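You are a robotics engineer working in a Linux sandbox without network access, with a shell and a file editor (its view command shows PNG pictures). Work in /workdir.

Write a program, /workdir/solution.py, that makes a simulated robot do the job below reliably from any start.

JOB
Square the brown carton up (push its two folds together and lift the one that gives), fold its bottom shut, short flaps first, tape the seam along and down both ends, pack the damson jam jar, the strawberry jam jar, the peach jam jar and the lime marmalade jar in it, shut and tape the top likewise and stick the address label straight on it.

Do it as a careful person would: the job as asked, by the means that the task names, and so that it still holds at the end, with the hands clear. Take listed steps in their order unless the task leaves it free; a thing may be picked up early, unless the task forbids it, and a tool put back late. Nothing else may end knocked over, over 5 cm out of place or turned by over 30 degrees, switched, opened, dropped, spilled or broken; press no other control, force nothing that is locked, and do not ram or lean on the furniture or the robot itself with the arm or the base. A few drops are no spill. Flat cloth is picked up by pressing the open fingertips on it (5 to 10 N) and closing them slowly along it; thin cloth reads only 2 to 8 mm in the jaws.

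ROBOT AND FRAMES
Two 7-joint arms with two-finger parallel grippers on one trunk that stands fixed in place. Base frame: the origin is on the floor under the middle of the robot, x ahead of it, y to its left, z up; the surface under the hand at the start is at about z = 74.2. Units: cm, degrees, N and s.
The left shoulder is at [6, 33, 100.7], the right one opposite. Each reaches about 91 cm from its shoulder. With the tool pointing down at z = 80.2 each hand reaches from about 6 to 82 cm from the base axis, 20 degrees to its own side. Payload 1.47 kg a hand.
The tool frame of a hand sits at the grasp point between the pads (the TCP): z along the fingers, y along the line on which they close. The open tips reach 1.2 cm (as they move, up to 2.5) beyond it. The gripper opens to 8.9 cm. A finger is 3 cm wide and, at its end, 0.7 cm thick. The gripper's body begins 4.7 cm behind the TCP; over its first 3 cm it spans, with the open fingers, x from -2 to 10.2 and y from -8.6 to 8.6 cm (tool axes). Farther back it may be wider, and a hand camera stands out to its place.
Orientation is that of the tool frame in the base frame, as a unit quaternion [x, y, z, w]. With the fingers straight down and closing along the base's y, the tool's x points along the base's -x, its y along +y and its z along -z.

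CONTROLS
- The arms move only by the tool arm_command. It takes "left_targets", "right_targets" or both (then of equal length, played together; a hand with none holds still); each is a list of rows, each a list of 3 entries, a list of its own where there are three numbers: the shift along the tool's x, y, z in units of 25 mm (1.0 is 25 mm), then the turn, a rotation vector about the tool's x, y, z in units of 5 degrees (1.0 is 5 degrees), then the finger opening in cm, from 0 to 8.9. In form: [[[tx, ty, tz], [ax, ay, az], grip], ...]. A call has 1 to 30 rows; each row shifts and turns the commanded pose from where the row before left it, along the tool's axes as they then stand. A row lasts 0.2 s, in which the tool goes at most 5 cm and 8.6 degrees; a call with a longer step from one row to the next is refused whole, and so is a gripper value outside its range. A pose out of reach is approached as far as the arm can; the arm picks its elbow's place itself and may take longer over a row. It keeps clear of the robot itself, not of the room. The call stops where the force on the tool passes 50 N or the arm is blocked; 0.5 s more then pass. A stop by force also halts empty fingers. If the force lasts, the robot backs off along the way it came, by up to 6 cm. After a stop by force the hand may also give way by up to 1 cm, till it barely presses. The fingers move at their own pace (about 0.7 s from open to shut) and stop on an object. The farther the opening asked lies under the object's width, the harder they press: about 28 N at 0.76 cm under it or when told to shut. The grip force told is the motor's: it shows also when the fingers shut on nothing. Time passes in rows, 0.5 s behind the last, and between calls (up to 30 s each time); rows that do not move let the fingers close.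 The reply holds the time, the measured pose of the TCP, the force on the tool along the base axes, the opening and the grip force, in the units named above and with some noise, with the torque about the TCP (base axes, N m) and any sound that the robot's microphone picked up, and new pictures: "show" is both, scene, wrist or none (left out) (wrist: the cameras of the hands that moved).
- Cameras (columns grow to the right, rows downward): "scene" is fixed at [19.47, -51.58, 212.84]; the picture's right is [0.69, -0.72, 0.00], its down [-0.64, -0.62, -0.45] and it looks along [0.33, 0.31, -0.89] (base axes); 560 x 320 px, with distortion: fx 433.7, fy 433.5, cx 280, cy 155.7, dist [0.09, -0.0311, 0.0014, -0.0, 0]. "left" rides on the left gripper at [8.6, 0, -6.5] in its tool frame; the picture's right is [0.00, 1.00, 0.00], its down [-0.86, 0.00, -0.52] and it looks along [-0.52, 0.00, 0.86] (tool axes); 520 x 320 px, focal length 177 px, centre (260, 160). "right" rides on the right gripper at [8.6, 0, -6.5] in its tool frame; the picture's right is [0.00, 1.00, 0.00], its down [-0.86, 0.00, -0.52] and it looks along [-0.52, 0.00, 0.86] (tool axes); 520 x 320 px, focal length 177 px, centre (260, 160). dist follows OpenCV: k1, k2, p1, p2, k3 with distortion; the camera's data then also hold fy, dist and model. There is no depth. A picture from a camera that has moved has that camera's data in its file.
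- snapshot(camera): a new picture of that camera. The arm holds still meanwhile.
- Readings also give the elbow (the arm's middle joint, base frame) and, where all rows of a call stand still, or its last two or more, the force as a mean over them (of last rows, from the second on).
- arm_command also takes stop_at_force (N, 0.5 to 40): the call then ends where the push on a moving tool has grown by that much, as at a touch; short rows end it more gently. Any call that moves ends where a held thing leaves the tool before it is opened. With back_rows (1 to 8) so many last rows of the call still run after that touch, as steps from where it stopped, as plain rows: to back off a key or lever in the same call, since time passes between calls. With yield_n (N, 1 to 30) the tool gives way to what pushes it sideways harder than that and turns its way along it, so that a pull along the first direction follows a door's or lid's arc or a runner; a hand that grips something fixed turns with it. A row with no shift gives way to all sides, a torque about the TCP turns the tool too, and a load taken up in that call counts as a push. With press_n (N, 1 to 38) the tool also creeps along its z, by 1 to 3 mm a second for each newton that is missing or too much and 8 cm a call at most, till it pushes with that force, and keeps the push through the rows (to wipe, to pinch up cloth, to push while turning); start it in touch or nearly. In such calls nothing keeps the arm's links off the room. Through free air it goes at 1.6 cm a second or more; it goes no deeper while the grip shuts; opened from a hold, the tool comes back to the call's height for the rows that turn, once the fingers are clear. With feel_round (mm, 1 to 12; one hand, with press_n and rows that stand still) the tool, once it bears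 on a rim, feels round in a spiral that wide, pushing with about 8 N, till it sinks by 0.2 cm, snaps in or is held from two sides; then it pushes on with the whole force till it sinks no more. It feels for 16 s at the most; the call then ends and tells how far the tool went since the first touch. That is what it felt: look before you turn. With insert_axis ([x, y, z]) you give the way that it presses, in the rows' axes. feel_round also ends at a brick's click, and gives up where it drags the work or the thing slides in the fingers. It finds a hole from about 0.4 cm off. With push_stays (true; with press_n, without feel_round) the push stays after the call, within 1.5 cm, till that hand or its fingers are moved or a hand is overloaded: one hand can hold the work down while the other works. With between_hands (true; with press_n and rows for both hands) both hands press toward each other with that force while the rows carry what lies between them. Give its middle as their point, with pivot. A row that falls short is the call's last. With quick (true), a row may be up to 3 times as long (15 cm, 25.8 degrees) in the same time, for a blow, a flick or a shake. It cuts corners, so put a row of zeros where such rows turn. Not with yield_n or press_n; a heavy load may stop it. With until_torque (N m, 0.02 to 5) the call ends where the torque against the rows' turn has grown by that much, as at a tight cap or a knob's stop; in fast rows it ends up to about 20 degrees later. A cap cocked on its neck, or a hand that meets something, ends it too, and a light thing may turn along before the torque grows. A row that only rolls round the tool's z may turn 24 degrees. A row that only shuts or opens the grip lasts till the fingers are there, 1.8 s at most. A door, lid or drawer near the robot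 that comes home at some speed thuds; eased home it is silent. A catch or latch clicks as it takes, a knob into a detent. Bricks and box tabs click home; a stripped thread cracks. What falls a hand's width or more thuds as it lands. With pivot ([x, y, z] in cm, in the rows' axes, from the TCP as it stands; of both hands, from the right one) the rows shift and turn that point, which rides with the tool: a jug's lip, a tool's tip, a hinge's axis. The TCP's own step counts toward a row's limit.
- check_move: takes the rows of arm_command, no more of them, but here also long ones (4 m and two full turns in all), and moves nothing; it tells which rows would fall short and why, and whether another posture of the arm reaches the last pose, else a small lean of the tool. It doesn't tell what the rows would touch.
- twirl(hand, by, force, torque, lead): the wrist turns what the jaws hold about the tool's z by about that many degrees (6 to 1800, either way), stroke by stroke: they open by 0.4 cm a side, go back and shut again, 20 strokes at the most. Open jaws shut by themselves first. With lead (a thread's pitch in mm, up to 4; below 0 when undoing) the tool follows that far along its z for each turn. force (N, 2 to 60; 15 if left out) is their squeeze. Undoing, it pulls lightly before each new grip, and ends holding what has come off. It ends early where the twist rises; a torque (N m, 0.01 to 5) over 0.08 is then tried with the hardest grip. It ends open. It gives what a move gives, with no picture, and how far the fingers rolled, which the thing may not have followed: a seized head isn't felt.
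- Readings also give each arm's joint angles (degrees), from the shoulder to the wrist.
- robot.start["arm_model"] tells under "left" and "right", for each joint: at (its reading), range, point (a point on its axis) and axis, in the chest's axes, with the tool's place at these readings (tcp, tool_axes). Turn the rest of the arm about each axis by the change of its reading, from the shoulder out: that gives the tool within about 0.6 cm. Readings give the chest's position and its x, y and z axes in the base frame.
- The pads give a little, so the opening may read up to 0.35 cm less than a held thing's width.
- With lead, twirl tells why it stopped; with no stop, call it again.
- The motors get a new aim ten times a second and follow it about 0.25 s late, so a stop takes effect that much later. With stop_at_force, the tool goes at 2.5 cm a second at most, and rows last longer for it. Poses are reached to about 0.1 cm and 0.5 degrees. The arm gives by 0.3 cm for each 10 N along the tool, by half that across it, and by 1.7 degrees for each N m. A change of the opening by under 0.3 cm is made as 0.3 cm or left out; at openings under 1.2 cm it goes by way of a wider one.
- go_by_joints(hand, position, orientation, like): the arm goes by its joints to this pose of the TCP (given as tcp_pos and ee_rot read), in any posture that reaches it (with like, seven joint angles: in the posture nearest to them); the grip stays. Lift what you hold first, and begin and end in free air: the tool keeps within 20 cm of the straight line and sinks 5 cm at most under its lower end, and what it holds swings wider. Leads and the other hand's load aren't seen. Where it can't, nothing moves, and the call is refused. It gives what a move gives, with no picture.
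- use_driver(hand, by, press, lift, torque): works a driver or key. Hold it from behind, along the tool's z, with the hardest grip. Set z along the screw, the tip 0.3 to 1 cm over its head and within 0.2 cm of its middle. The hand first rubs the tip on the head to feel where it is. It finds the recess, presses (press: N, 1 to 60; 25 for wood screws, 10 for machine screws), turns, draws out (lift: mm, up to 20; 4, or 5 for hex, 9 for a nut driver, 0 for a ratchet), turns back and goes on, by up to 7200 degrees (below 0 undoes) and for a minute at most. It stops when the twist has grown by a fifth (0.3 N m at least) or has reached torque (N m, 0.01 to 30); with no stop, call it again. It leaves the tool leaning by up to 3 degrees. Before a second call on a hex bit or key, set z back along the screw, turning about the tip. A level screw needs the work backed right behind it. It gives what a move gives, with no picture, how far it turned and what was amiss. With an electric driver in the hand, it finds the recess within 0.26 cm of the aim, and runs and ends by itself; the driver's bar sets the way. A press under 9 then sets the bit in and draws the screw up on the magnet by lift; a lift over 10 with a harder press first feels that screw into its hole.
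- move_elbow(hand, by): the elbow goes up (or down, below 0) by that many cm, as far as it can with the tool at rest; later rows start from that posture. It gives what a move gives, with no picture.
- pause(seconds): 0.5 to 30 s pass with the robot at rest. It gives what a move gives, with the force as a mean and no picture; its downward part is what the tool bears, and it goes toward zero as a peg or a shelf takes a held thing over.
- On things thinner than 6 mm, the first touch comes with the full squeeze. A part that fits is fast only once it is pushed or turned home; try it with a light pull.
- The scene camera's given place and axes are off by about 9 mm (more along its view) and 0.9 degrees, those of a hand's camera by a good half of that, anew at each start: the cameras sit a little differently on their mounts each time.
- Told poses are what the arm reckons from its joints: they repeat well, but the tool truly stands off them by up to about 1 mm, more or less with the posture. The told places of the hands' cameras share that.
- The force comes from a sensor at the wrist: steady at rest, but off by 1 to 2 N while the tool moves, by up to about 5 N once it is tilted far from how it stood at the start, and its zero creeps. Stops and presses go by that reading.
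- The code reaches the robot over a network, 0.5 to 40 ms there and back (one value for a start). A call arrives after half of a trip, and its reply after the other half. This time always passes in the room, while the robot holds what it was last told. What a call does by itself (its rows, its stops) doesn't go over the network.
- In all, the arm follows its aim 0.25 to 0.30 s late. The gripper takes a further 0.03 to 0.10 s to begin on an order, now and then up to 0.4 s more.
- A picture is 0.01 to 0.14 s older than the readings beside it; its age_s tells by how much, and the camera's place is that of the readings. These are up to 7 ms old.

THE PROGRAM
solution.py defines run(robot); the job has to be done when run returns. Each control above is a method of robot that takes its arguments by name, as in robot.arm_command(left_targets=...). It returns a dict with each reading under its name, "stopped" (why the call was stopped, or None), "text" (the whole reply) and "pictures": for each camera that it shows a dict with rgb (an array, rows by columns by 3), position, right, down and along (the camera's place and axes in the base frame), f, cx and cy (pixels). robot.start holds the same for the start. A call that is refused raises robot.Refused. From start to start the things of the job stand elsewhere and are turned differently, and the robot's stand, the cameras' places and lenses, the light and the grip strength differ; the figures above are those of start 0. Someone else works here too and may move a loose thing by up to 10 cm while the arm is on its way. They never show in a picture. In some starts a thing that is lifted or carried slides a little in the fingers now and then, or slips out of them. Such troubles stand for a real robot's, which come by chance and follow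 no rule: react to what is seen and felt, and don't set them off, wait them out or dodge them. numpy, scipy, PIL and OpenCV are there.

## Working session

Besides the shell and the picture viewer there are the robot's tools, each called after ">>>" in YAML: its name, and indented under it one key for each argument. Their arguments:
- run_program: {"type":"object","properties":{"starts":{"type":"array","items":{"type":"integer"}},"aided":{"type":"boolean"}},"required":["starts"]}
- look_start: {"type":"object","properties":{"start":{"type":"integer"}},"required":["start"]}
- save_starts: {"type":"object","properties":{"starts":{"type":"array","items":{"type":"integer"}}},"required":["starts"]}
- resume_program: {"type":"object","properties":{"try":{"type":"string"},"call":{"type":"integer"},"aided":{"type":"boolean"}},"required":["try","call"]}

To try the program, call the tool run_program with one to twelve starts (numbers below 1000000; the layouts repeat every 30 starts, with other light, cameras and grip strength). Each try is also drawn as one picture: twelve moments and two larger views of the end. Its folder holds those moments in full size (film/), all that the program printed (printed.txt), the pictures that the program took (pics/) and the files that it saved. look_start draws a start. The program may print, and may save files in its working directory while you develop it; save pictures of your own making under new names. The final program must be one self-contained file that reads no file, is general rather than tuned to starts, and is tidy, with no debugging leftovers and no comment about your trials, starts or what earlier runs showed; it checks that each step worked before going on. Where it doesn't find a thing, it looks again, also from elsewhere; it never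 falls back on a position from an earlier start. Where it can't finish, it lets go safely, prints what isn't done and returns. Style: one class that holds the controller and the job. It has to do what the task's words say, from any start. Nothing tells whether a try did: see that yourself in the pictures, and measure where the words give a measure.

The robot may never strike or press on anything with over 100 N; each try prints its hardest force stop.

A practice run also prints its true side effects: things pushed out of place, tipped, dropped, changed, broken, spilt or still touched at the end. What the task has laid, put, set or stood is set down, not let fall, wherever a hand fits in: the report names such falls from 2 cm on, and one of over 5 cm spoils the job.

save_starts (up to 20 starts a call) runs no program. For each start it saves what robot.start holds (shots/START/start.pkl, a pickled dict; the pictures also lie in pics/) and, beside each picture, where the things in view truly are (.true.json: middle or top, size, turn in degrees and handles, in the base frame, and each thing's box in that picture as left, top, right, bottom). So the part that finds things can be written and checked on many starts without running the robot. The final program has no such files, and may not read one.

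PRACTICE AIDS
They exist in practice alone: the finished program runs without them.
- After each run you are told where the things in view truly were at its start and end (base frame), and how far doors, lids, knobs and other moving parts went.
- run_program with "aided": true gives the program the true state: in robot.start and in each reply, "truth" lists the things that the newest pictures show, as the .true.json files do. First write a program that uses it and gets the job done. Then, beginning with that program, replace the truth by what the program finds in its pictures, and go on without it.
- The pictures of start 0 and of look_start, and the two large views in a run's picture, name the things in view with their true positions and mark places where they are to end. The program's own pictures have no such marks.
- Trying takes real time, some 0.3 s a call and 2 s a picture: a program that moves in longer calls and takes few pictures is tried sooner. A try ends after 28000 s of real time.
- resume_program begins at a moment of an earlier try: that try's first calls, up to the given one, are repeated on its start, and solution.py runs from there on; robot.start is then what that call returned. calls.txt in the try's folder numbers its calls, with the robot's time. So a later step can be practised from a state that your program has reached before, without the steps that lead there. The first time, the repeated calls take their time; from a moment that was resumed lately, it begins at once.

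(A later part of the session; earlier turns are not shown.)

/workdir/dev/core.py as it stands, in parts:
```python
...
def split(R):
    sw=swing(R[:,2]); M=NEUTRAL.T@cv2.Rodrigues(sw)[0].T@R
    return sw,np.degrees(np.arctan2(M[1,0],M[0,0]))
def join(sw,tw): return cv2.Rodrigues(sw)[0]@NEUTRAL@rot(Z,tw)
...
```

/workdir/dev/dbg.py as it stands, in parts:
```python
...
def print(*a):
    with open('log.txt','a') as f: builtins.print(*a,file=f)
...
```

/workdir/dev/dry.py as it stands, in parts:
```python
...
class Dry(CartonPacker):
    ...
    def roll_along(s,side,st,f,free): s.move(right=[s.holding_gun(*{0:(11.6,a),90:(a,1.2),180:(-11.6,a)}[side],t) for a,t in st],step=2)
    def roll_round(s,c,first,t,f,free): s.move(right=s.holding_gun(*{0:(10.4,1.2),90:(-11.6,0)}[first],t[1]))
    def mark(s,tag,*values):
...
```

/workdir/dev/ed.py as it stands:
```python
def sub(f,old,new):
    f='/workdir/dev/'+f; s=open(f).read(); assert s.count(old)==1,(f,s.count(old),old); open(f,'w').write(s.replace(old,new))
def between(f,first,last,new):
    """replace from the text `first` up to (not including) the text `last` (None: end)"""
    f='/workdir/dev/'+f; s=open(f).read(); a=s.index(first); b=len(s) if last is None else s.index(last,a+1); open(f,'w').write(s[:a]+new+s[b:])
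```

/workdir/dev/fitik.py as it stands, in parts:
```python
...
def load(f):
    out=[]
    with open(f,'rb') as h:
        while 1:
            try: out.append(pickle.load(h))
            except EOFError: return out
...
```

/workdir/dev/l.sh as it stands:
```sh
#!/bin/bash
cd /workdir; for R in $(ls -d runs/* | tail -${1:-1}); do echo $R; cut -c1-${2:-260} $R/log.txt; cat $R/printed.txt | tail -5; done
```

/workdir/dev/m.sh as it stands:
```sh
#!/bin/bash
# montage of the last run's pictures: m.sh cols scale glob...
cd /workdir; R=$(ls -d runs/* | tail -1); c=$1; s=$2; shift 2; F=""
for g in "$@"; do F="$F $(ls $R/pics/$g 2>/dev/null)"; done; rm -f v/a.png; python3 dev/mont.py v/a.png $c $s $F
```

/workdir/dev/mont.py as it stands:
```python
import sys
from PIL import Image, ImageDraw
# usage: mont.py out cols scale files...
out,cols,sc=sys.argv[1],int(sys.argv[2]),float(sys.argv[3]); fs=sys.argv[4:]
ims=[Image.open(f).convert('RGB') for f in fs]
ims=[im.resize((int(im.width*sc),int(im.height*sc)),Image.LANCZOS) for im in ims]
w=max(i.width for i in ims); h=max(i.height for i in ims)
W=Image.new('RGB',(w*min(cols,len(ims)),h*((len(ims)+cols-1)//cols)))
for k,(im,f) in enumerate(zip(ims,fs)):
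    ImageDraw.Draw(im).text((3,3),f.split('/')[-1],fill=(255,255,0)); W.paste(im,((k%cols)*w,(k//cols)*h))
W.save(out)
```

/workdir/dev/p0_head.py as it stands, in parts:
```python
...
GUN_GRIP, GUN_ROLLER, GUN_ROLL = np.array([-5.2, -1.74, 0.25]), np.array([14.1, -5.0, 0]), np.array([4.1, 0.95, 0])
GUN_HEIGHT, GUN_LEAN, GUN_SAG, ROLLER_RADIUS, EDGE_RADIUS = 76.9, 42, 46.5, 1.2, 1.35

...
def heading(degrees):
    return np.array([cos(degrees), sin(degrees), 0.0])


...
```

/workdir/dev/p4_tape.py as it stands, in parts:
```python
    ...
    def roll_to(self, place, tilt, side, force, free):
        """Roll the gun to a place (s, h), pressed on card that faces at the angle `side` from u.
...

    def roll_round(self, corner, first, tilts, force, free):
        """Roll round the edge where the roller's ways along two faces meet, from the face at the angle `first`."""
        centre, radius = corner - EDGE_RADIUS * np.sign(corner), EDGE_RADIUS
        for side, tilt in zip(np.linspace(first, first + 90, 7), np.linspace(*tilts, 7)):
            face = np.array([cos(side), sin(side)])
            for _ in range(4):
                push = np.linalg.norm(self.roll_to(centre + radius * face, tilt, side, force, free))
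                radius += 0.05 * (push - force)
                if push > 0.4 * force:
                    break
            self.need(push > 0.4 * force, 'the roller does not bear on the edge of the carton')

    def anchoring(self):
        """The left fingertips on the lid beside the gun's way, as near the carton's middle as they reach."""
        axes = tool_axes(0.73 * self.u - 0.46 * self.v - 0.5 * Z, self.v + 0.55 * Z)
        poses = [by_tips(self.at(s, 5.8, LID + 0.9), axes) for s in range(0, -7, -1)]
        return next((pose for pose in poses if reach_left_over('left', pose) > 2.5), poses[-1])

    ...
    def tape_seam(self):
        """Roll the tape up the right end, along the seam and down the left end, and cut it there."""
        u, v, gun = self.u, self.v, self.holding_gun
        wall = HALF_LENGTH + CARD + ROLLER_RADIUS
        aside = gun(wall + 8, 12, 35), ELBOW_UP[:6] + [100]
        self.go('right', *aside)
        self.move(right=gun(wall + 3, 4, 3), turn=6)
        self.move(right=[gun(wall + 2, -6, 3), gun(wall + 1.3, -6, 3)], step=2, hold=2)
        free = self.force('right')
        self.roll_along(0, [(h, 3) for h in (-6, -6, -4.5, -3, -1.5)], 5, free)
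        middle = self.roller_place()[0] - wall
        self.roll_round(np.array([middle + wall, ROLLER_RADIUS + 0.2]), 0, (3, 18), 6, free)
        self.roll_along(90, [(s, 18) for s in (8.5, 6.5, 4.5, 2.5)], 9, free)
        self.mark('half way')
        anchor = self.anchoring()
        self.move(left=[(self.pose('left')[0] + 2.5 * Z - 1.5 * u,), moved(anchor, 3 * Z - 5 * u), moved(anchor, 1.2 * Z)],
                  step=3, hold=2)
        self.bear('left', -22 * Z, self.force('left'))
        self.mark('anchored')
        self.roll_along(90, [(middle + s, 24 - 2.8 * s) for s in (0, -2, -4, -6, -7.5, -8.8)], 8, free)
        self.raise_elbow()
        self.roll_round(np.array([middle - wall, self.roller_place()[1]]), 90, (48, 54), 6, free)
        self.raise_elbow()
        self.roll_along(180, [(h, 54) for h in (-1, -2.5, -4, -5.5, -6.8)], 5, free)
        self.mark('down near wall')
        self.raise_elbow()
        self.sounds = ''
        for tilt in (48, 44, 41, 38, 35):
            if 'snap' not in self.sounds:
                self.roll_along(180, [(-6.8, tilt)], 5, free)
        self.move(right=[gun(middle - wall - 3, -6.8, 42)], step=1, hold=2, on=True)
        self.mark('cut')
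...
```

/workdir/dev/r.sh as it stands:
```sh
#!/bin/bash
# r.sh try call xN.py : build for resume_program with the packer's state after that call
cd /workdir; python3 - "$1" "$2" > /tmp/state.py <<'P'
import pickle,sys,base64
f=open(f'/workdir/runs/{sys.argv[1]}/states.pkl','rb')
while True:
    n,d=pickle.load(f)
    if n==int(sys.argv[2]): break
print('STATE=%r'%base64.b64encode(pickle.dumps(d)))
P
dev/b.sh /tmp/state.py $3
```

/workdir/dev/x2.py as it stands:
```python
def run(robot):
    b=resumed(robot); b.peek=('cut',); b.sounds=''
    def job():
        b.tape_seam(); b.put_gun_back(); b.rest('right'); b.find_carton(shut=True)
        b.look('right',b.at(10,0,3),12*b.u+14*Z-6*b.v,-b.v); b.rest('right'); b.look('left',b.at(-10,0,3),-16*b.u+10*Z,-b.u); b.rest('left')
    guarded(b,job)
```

```bash
cd /workdir && dev/l.sh 1 200 | grep -v ' fit .*jar' | sed 's/ aim [^ ]*//'; dev/m.sh 2 1.3 '19*left.png' '2*left.png' '19*right.png' '2*right.png'
```

```text
runs/052_start0
103 roll 12.9 -6.0 3 0 f=-0.2,-0.1 at [12.1,-6.0] F[0.5,0.2,-3.8] LF[0.6,0.5,16.3]
104 roll 12.1 -6.0 3 0 f=2.7,-0.1 at [11.8,-5.9] F[3.3,-0.0,-3.8] LF[0.6,0.4,16.3]
105 roll 11.8 -6.0 3 0 f=4.1,0.3 at [11.7,-5.9] F[4.8,-0.0,-3.4] LF[0.4,0.3,16.4]
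106 roll 11.7 -4.5 3 0 f=4.1,-0.6 at [11.7,-4.5] F[4.7,-0.2,-4.3] LF[0.3,0.5,16.5]
107 roll 11.7 -3.0 3 0 f=4.1,-0.8 at [11.7,-3.0] F[4.8,-0.0,-4.5] LF[0.2,0.4,16.5] rip
108 roll 11.7 -1.5 3 0 f=3.7,-0.4 at [11.6,-1.5] F[4.4,-0.2,-4.1] LF[0.1,0.3,16.5] rip
109 roll 11.6 0.0 3 0 f=4.3,0.8 at [11.6,0.2] F[4.9,-0.4,-2.9] LF[0.2,0.4,16.4]
110 roll 11.5 0.4 5 15 f=4.4,2.3 at [11.3,0.6] F[5.1,0.1,-1.4] LF[0.1,0.3,16.4] rip
111 roll 11.3 0.7 8 30 f=3.0,4.5 at [11.1,0.8] F[3.6,0.1,0.8] LF[0.5,0.4,16.4]
112 roll 11.1 0.9 10 45 f=3.7,2.1 at [11.0,0.9] F[4.4,-0.2,-1.6] LF[0.2,0.4,16.5]
113 roll 10.8 1.0 13 60 f=3.7,1.5 at [10.9,0.9] F[4.4,-0.2,-2.2] LF[0.1,0.3,16.5]
114 roll 10.5 1.0 15 75 f=4.1,2.0 at [10.9,0.9] F[4.8,-0.0,-1.7] LF[0.3,0.3,16.4]
115 roll 10.3 1.0 18 90 f=4.1,1.7 at [10.8,1.0] F[4.8,0.2,-2.0] LF[0.1,0.3,16.5]
116 roll 8.5 1.0 18 90 f=1.6,10.9 at [9.0,1.5] F[2.3,-0.1,7.2] LF[0.6,0.4,16.1]
117 roll 6.5 1.5 18 90 f=1.1,6.6 at [6.6,1.5] F[1.7,-0.4,2.9] LF[1.1,0.1,16.1] rip
118 roll 4.5 1.5 18 90 f=1.0,6.8 at [4.5,1.5] F[1.7,-0.0,3.1] LF[0.9,0.3,16.1] rip
119 roll 2.5 1.5 18 90 f=1.2,7.2 at [2.6,1.5] F[1.9,-0.3,3.5] LF[1.0,0.4,16.1] rip
119 half way L[-4.3,0.1,5.9] F[1.0,0.4,16.1] w3.6 [43,34,15,89,108,-17,-106] R[0.0,1.2,24.2] F[1.9,-0.3,3.5] w2.2 [-35,-19,39,123,49,38,97] roller[2.6,-0.0,1.5]
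125 anchored L[-0.3,6.0,5.3] F[0.1,-0.8,21.2] w0.0 [-1,73,78,58,135,-32,-133] R[-0.0,1.2,24.2] F[1.7,0.2,3.3] w2.2 [-35,-19,39,123,49,39,97] roller[2.5,0.1,1.5]
126 roll 0.0 1.5 24 90 f=1.0,6.7 at [0.0,1.5] F[1.7,-0.0,3.0] LF[0.1,-0.7,21.2] rip
127 roll -2.0 1.5 29 90 f=1.2,7.2 at [-2.0,1.5] F[1.9,0.1,3.5] LF[-0.3,-0.4,21.4] rip
128 roll -4.0 1.5 35 90 f=0.9,7.5 at [-4.1,1.4] F[1.6,0.4,3.8] LF[0.1,-0.6,21.3] rip, rip
129 roll -6.0 1.4 40 90 f=0.9,6.8 at [-6.0,1.3] F[1.6,0.2,3.1] LF[0.1,-0.4,21.1] rip
130 roll -7.5 1.3 45 90 f=1.1,7.2 at [-7.6,1.3] F[1.8,0.5,3.5] LF[0.0,-0.5,21.3] rip
131 roll -8.8 1.3 48 90 f=1.3,7.0 at [-8.8,1.3] F[2.0,0.7,3.3] LF[0.2,-0.4,21.3]
  !! 132  ['right hand out of reach, approached as far as the arm can: row 1'] [[-1, 73, 78, 58, 135, -32, -133], [0, -45, 36, 158, -24, 5, 173]]
133 roll -10.2 1.3 48 90 f=-0.3,6.7 at [-10.4,1.3] F[0.4,0.2,3.0] LF[0.2,-0.5,21.2] rip
134 roll -10.5 1.3 49 105 f=-3.1,4.4 at [-11.1,0.7] F[-2.4,0.3,0.7] LF[0.4,-0.5,21.2]
135 roll -10.9 1.1 50 120 f=-1.9,3.0 at [-11.1,0.7] F[-1.2,0.6,-0.7] LF[0.2,-0.5,21.3]
136 roll -11.1 0.8 51 135 f=-2.6,4.3 at [-11.1,0.7] F[-2.0,0.9,0.6] LF[0.2,-0.5,21.1]
137 roll -11.2 0.5 52 150 f=-3.3,5.1 at [-11.2,0.7] F[-2.6,0.6,1.4] LF[0.4,-0.5,21.1]
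138 roll -11.3 0.2 53 165 f=-4.0,6.3 at [-11.2,0.7] F[-3.4,0.4,2.6] LF[0.6,-0.6,21.1]
139 roll -11.5 -0.1 54 180 f=-4.6,7.0 at [-11.2,0.7] F[-4.0,0.3,3.3] LF[0.6,-0.6,21.1]
  !! 140  ['right hand out of reach, approached as far as the arm can: row 1'] [[-1, 73, 78, 58, 135, -32, -133], [-2, -51, 48, 160, -15, 5, 172]]
141 roll -11.1 -1.0 54 180 f=-9.3,14.9 at [-11.2,0.5] F[-8.6,0.2,11.2] LF[1.2,-0.6,20.7]
142 roll -11.2 -2.5 54 180 f=-15.2,23.4 at [-11.5,0.1] F[-14.6,0.1,19.7] LF[2.0,-0.3,20.4]
143 roll -11.5 -4.0 54 180 f=0.5,-0.6 at [-11.2,-3.8] F[1.1,0.5,-4.3] LF[4.3,-0.1,20.8]
144 roll -11.2 -4.0 54 180 f=-1.1,-0.7 at [-10.9,-3.9] F[-0.4,0.3,-4.4] LF[4.6,0.1,20.6]
145 roll -10.9 -4.0 54 180 f=-3.7,-0.4 at [-10.9,-3.9] F[-3.0,0.3,-4.1] LF[4.8,-0.1,20.5]
146 roll -10.9 -5.5 54 180 f=-3.1,-0.1 at [-10.9,-5.4] F[-2.5,0.2,-3.8] LF[4.8,-0.1,20.5]
147 roll -10.9 -6.8 54 180 f=-3.0,-0.2 at [-10.8,-6.6] F[-2.4,0.6,-3.9] LF[4.7,-0.1,20.6]
147 down near wall L[-0.1,6.2,5.3] F[4.7,-0.1,20.6] w0.0 [0,73,78,58,135,-32,-133] R[-23.0,1.2,11.6] F[-2.4,0.6,-3.9] w2.2 [-14,-51,68,165,5,-8,166] roller[-10.8,-0.1,-6.6]
  !! 148  ['right hand out of reach, approached as far as the arm can: row 1'] [[0, 73, 78, 58, 135, -32, -133], [-14, -51, 68, 165, 5, -8, 166]]
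149 roll -10.8 -6.8 48 180 f=-3.5,-1.0 at [-10.8,-6.9] F[-2.8,0.0,-4.7] LF[4.5,-0.0,20.6]
150 roll -10.8 -6.8 44 180 f=-6.0,1.7 at [-10.8,-6.6] F[-5.4,0.3,-2.0] LF[5.0,-0.3,20.4]
151 roll -10.8 -6.8 41 180 f=-10.9,4.4 at [-11.1,-6.5] F[-10.2,-0.7,0.7] LF[5.2,-0.3,20.3]
152 roll -11.1 -6.8 38 180 f=-11.8,6.0 at [-11.4,-6.4] F[-11.1,-0.8,2.3] LF[5.4,-0.3,20.4]
153 roll -11.4 -6.8 35 180 f=-12.4,7.2 at [-11.6,-6.3] F[-11.8,-1.0,3.5] LF[5.7,-0.2,20.1]
154 cut L[-0.2,6.2,5.3] F[4.3,-0.1,20.7] w0.0 [0,73,78,58,135,-32,-133] R[-23.9,1.1,13.5] F[1.1,-0.0,-4.3] w2.2 [-2,-44,53,163,10,1,158] roller[-14.7,-0.3,-6.8]
      babo=90.2 baw=91.7 lbo=89.8 fbo=90.2 rbo=89.8 lw=88.3 rw=88.3 rt=-0.0 ft=-0.5 | bc[0.8,-6.7,0.0] baw[0.8,7.6,0.0] lw[-9.4,0.2,0.0] rw[11.0,0.8,0.0] -37.0
162 gun down L[-43.3,23.0,23.7] F[-0.0,0.2,0.3] w0.0 [5,-23,7,114,3,89,11] R[18.2,-22.8,-10.4] F[0.8,1.3,-0.9] w2.2 [-78,53,65,133,45,-26,-93] roller[33.3,-13.1,-16.5] snap
167 carton fit [ 60.06 -21.13 -36.26   5.18   0.  ] 0.96
      true [60.2,-21.0,85.8] -36.8 wall 88.3
      fbo=90.2 lbo=89.8 rbo=89.8 babo=90.2 lw=88.3 rw=88.3 ft=-0.5 baw=91.7 lt=0.0 | bc[-0.1,-7.0,0.0] lw[-10.1,0.3,0.0] rw[10.3,0.1,0.0] baw[0.3,7.4,0.0] -37.0
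```

View /workdir/v/a.png

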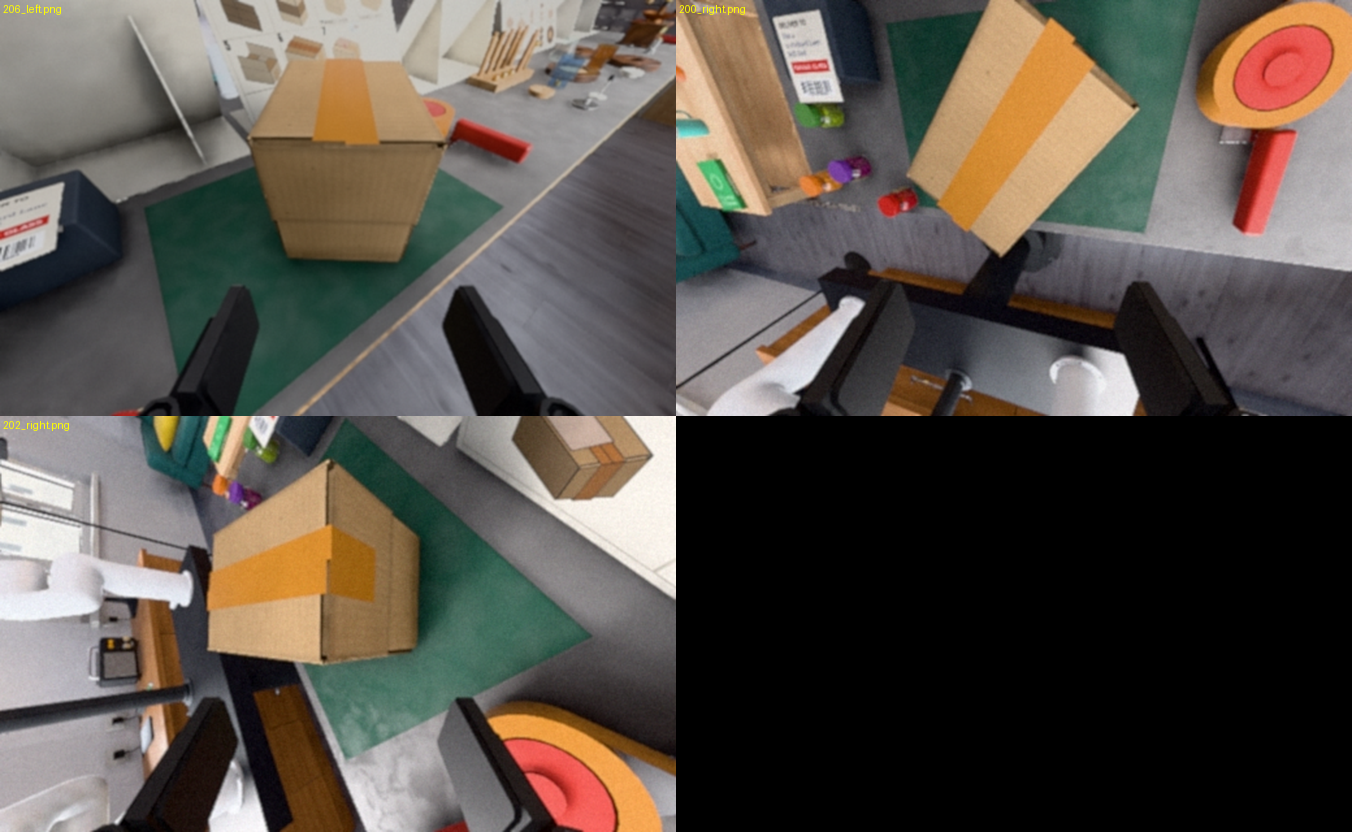

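```bash
cd /workdir && python3 - <<'E'
exec(open('/workdir/dev/ed.py').read())
between('p4_tape.py',"    def roll_round(","    def anchoring",'''    def roll_round(self, corner, first, tilts, free):
        """Roll round the edge where the roller's ways along two faces meet, from the face at the angle `first`.

        The push is light and the way widens when it grows, or the roller would lodge in the step under the lid.
        """
        centre, radius = corner - EDGE_RADIUS * np.sign(corner), EDGE_RADIUS
        for side, tilt in zip(np.linspace(first, first + 90, 6), np.linspace(*tilts, 6)):
            for _ in range(5):
                push = np.linalg.norm(self.roll_to(centre + radius * heading(side)[:2], tilt, side, 3, free))
                if push < 6:
                    break
                radius += 0.2

''')
sub('p0_head.py',"46.5, 1.2, 1.35","46.5, 1.2, 1.55")
sub('p4_tape.py',"self.roll_round(np.array([middle + wall, ROLLER_RADIUS + 0.2]), 0, (3, 18), 6, free)","self.roll_round(np.array([middle + wall, ROLLER_RADIUS + 0.2]), 0, (3, 18), free)")
sub('p4_tape.py',"90, (48, 54), 6, free)","90, (48, 54), free)")
sub('p4_tape.py',"(-1, -2.5, -4, -5.5, -6.8)], 5, free)","(-0.9, -2.4, -3.9, -5.4, -6.8)], 6, free)")
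sub('p4_tape.py',"(8.5, 6.5, 4.5, 2.5)","(9.3, 8, 6.3, 4.4, 2.5)")
sub('p4_tape.py',"(-6, -6, -4.5, -3, -1.5)], 5, free)","(-6, -6, -4.5, -3, -1.5)], 6, free)")
sub('dry.py',"def roll_round(s,c,first,t,f,free)","def roll_round(s,c,first,t,free)")
E
dev/r.sh 050_start0 99 dev/x2.py
```

```text
(no output)
```

>>> resume_program:
  try: "050_start0"
  call: 99
  aided: true

```text
start 0: the program ran to its end; ended at 209 s after 9 calls; force stops 0; side effects: jam carton back bottom is still touched; jam carton front bottom is still touched; picture: runs/053_start0/film.png
truly, at the start (base frame, cm): brown carton middle [60.0, -11.0, 74.4], turned -90.0 degrees; damson jam jar middle [53.1, 16.0, 77.1], turned -117.0 degrees; brown carton inside top [56.0, -11.0, 81.5], turned -90.0 degrees; strawberry jam jar middle [47.0, 5.7, 77.2], turned 133.0 degrees; peach jam jar middle [49.5, 25.4, 77.1], turned 138.0 degrees; lime marmalade jar middle [63.3, 19.9, 77.1], turned 174.0 degrees; address label middle [71.0, 13.0, 81.5], turned -90.0 degrees; brown carton left bottom flap middle [52.3, -8.0, 75.0], turned to 0.0 degrees (shut 90.0, open 0.0); brown carton front bottom flap middle [51.9, -11.0, 74.4], turned to 0.0 degrees (shut 90.0, open 0.0); brown carton back bottom flap middle [51.9, -25.0, 75.3], turned to 0.0 degrees (shut 90.0, open 0.0); brown carton left wall middle [60.0, -8.0, 75.0], turned to 2.0 degrees (shut 90.0, open 0.0); brown carton back wall middle [60.0, -25.0, 75.3], turned to 178.0 degrees (shut 90.0, open 0.0); brown carton left top flap middle [67.7, -8.0, 75.0], turned to 0.0 degrees (shut 90.0, open 0.0); brown carton front top flap middle [68.1, -11.0, 74.4], turned to 0.0 degrees (shut 90.0, open 0.0); brown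 carton back top flap middle [68.1, -25.0, 75.3], turned to 0.0 degrees (shut 90.0, open 0.0)
truly, at the end (base frame, cm): brown carton middle [55.1, -26.6, 85.8], turned -40.0 degrees; damson jam jar middle [53.1, 16.0, 77.1], turned -117.0 degrees; brown carton inside top [59.7, -21.1, 89.8], turned -40.0 degrees; strawberry jam jar middle [47.0, 5.7, 77.2], turned 133.0 degrees; peach jam jar middle [49.5, 25.4, 77.1], turned 138.0 degrees; lime marmalade jar middle [63.3, 19.9, 77.1], turned 174.0 degrees; address label middle [71.0, 13.0, 81.5], turned -90.0 degrees; brown carton left bottom flap middle [54.7, -17.1, 90.1], turned to 89.5 degrees (shut 90.0, open 0.0); brown carton front bottom flap middle [57.4, -23.9, 90.8], turned to 84.5 degrees (shut 90.0, open 0.0); brown carton back bottom flap middle [62.3, -18.6, 90.7], turned to 85.0 degrees (shut 90.0, open 0.0); brown carton back wall middle [64.6, -15.9, 85.8], turned to 91.8 degrees (shut 90.0, open 0.0); brown carton right bottom flap middle [65.0, -25.4, 90.1], turned to 89.5 degrees (shut 90.0, open 0.0); brown carton right wall middle [67.7, -27.8, 85.8], turned to 88.2 degrees (shut 90.0, open 0.0); brown carton front top flap middle [55.1, -26.6, 77.7], turned to 0.4 degrees (shut 90.0, open 0.0); red tape gun middle [53.4, -44.0, 76.9], turned -18.0 degrees; carton leaflet middle [91.4, -38.0, 87.3], turned -90.0 degrees
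truly, parts that move: brown carton left bottom flap turns from 90 (shut) to 0 (open) degrees: 0 at the start, 0 to 90 on the way, 89.5 at the end; brown carton front bottom flap turns from 90 (shut) to 0 (open) degrees: 0 at the start, 0 to 90.3 on the way, 84.5 at the end; brown carton back bottom flap turns from 90 (shut) to 0 (open) degrees: 0 at the start, 0 to 90.3 on the way, 85 at the end; brown carton left wall turns from 90 (shut) to 0 (open) degrees: 2 at the start, 2 to 2 on the way, 2 at the end; brown carton back wall turns from 90 (shut) to 0 (open) degrees: 178 at the start, 91.8 to 178 on the way, 91.8 at the end; brown carton left top flap turns from 90 (shut) to 0 (open) degrees: 0 at the start, 0 to 0 on the way, 0 at the end; brown carton front top flap turns from 90 (shut) to 0 (open) degrees: 0 at the start, 0 to 0.4 on the way, 0.4 at the end; brown carton back top flap turns from 90 (shut) to 0 (open) degrees: 0 at the start, 0 to 0 on the way, 0 at the end
```

```bash
cd /workdir && dev/l.sh 1 200 | grep -v ' fit .*jar' | sed 's/ F\[[^ ]*//; s/ LF\[[^ ]*//'; dev/m.sh 2 1 '19*left.png' '2*left.png' '19*right.png' '2*right.png'
```

```text
runs/053_start0
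  !! 100 stopped (right hand): the held thing left the tool; the commanded pose is now the measured one [] [[43, 33, 15, 89, 107, -17, -106], [-46, 11, 32, 95, 1, 71, 8]]
103 roll 12.9 -6.0 3 0 f=0.1,-0.3 at [11.9,-5.9] aim [11.9,-5.9]
104 roll 11.9 -6.0 3 0 f=0.2,-0.3 at [10.9,-6.0] aim [11.0,-5.9]
105 roll 10.9 -6.0 3 0 f=-0.0,-0.4 at [9.9,-5.9] aim [10.0,-5.9]
106 roll 9.9 -6.0 3 0 f=0.1,-0.5 at [8.9,-6.0] aim [9.0,-5.9]
107 roll 8.9 -6.0 3 0 f=0.2,-0.4 at [8.0,-6.0] aim [8.0,-5.9]
GAVE UP Trouble('the roller does not bear on the carton')
      lbo=89.5 fbo=84.5 babo=85.0 baw=91.8 rbo=89.5 rw=88.2 ft=0.4 rt=-0.0 | bc[-0.0,-7.1,0.0] baw[0.7,7.2,0.0] rw[10.6,-0.2,0.0] -40.0Traceback (most recent call last):
  File "/workdir/dev/mont.py", line 7, in <module>
    w=max(i.width for i in ims); h=max(i.height for i in ims)
ValueError: max() iterable argument is empty
```

View /workdir/v/a.png

```text
The path /workdir/v/a.png does not exist. Please provide a valid path.
```

```bash
cd /workdir && python3 - <<'E'
import pickle
for r in ('053_start0','052_start0'):
    f=open(f'runs/{r}/calls.pkl','rb'); c=pickle.load(f); print(c['n'],c['name']); print('\n'.join(l for l in c['after']['text'].split('\n') if not l.startswith(('left','chest'))))
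E
ls runs/053_start0/film runs/053_start0/pics; cat runs/053_start0/printed.txt; python3 dev/mont.py v/a.png 2 1.2 $(ls runs/053_start0/film/* | tail -2) runs/053_start0/pics/*scene.png
```

```text
100 go_by_joints
clock: 195.4
right_tcp_pos: [58.45, -46.28, 103.17]
right_ee_rot: [0.976, -0.204, 0.034, -0.063]
right_contact_force: [-0.5, 0.7, 0.3]
right_torque: [-0.05, -0.06, -0.01]
right_gripper_width: 0.0
right_finger_force: 23.1
right_joint angles: [-46.6, 11.1, 32.6, 95.8, 1.6, 71.3, 8.5]
right_elbow: [14.89, -38.31, 128.61]
stopped (right hand): the held thing left the tool; the commanded pose is now the measured one
100 go_by_joints
clock: 197.7
right_tcp_pos: [67.98, -28.33, 120.52]
right_ee_rot: [-0.482, 0.762, -0.109, 0.419]
right_contact_force: [0.9, -0.5, -4.2]
right_torque: [0.23, 0.25, 0.1]
right_gripper_width: 2.2
right_finger_force: 28.0
right_joint angles: [-32.8, -4.0, 33.6, 104.7, 28.9, 31.5, 98.8]
right_elbow: [9.5, -31.8, 130.2]
runs/053_start0/film:
00_194s.png
01_194s.png
02_205s.png
03_205s.png
04_205s.png
05_205s.png
06_209s.png
07_209s.png
08_209s.png
09_209s.png
10_209s.png
11_209s.png

runs/053_start0/pics:
125_right.json
125_right.png
135_scene.json
135_scene.png
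```

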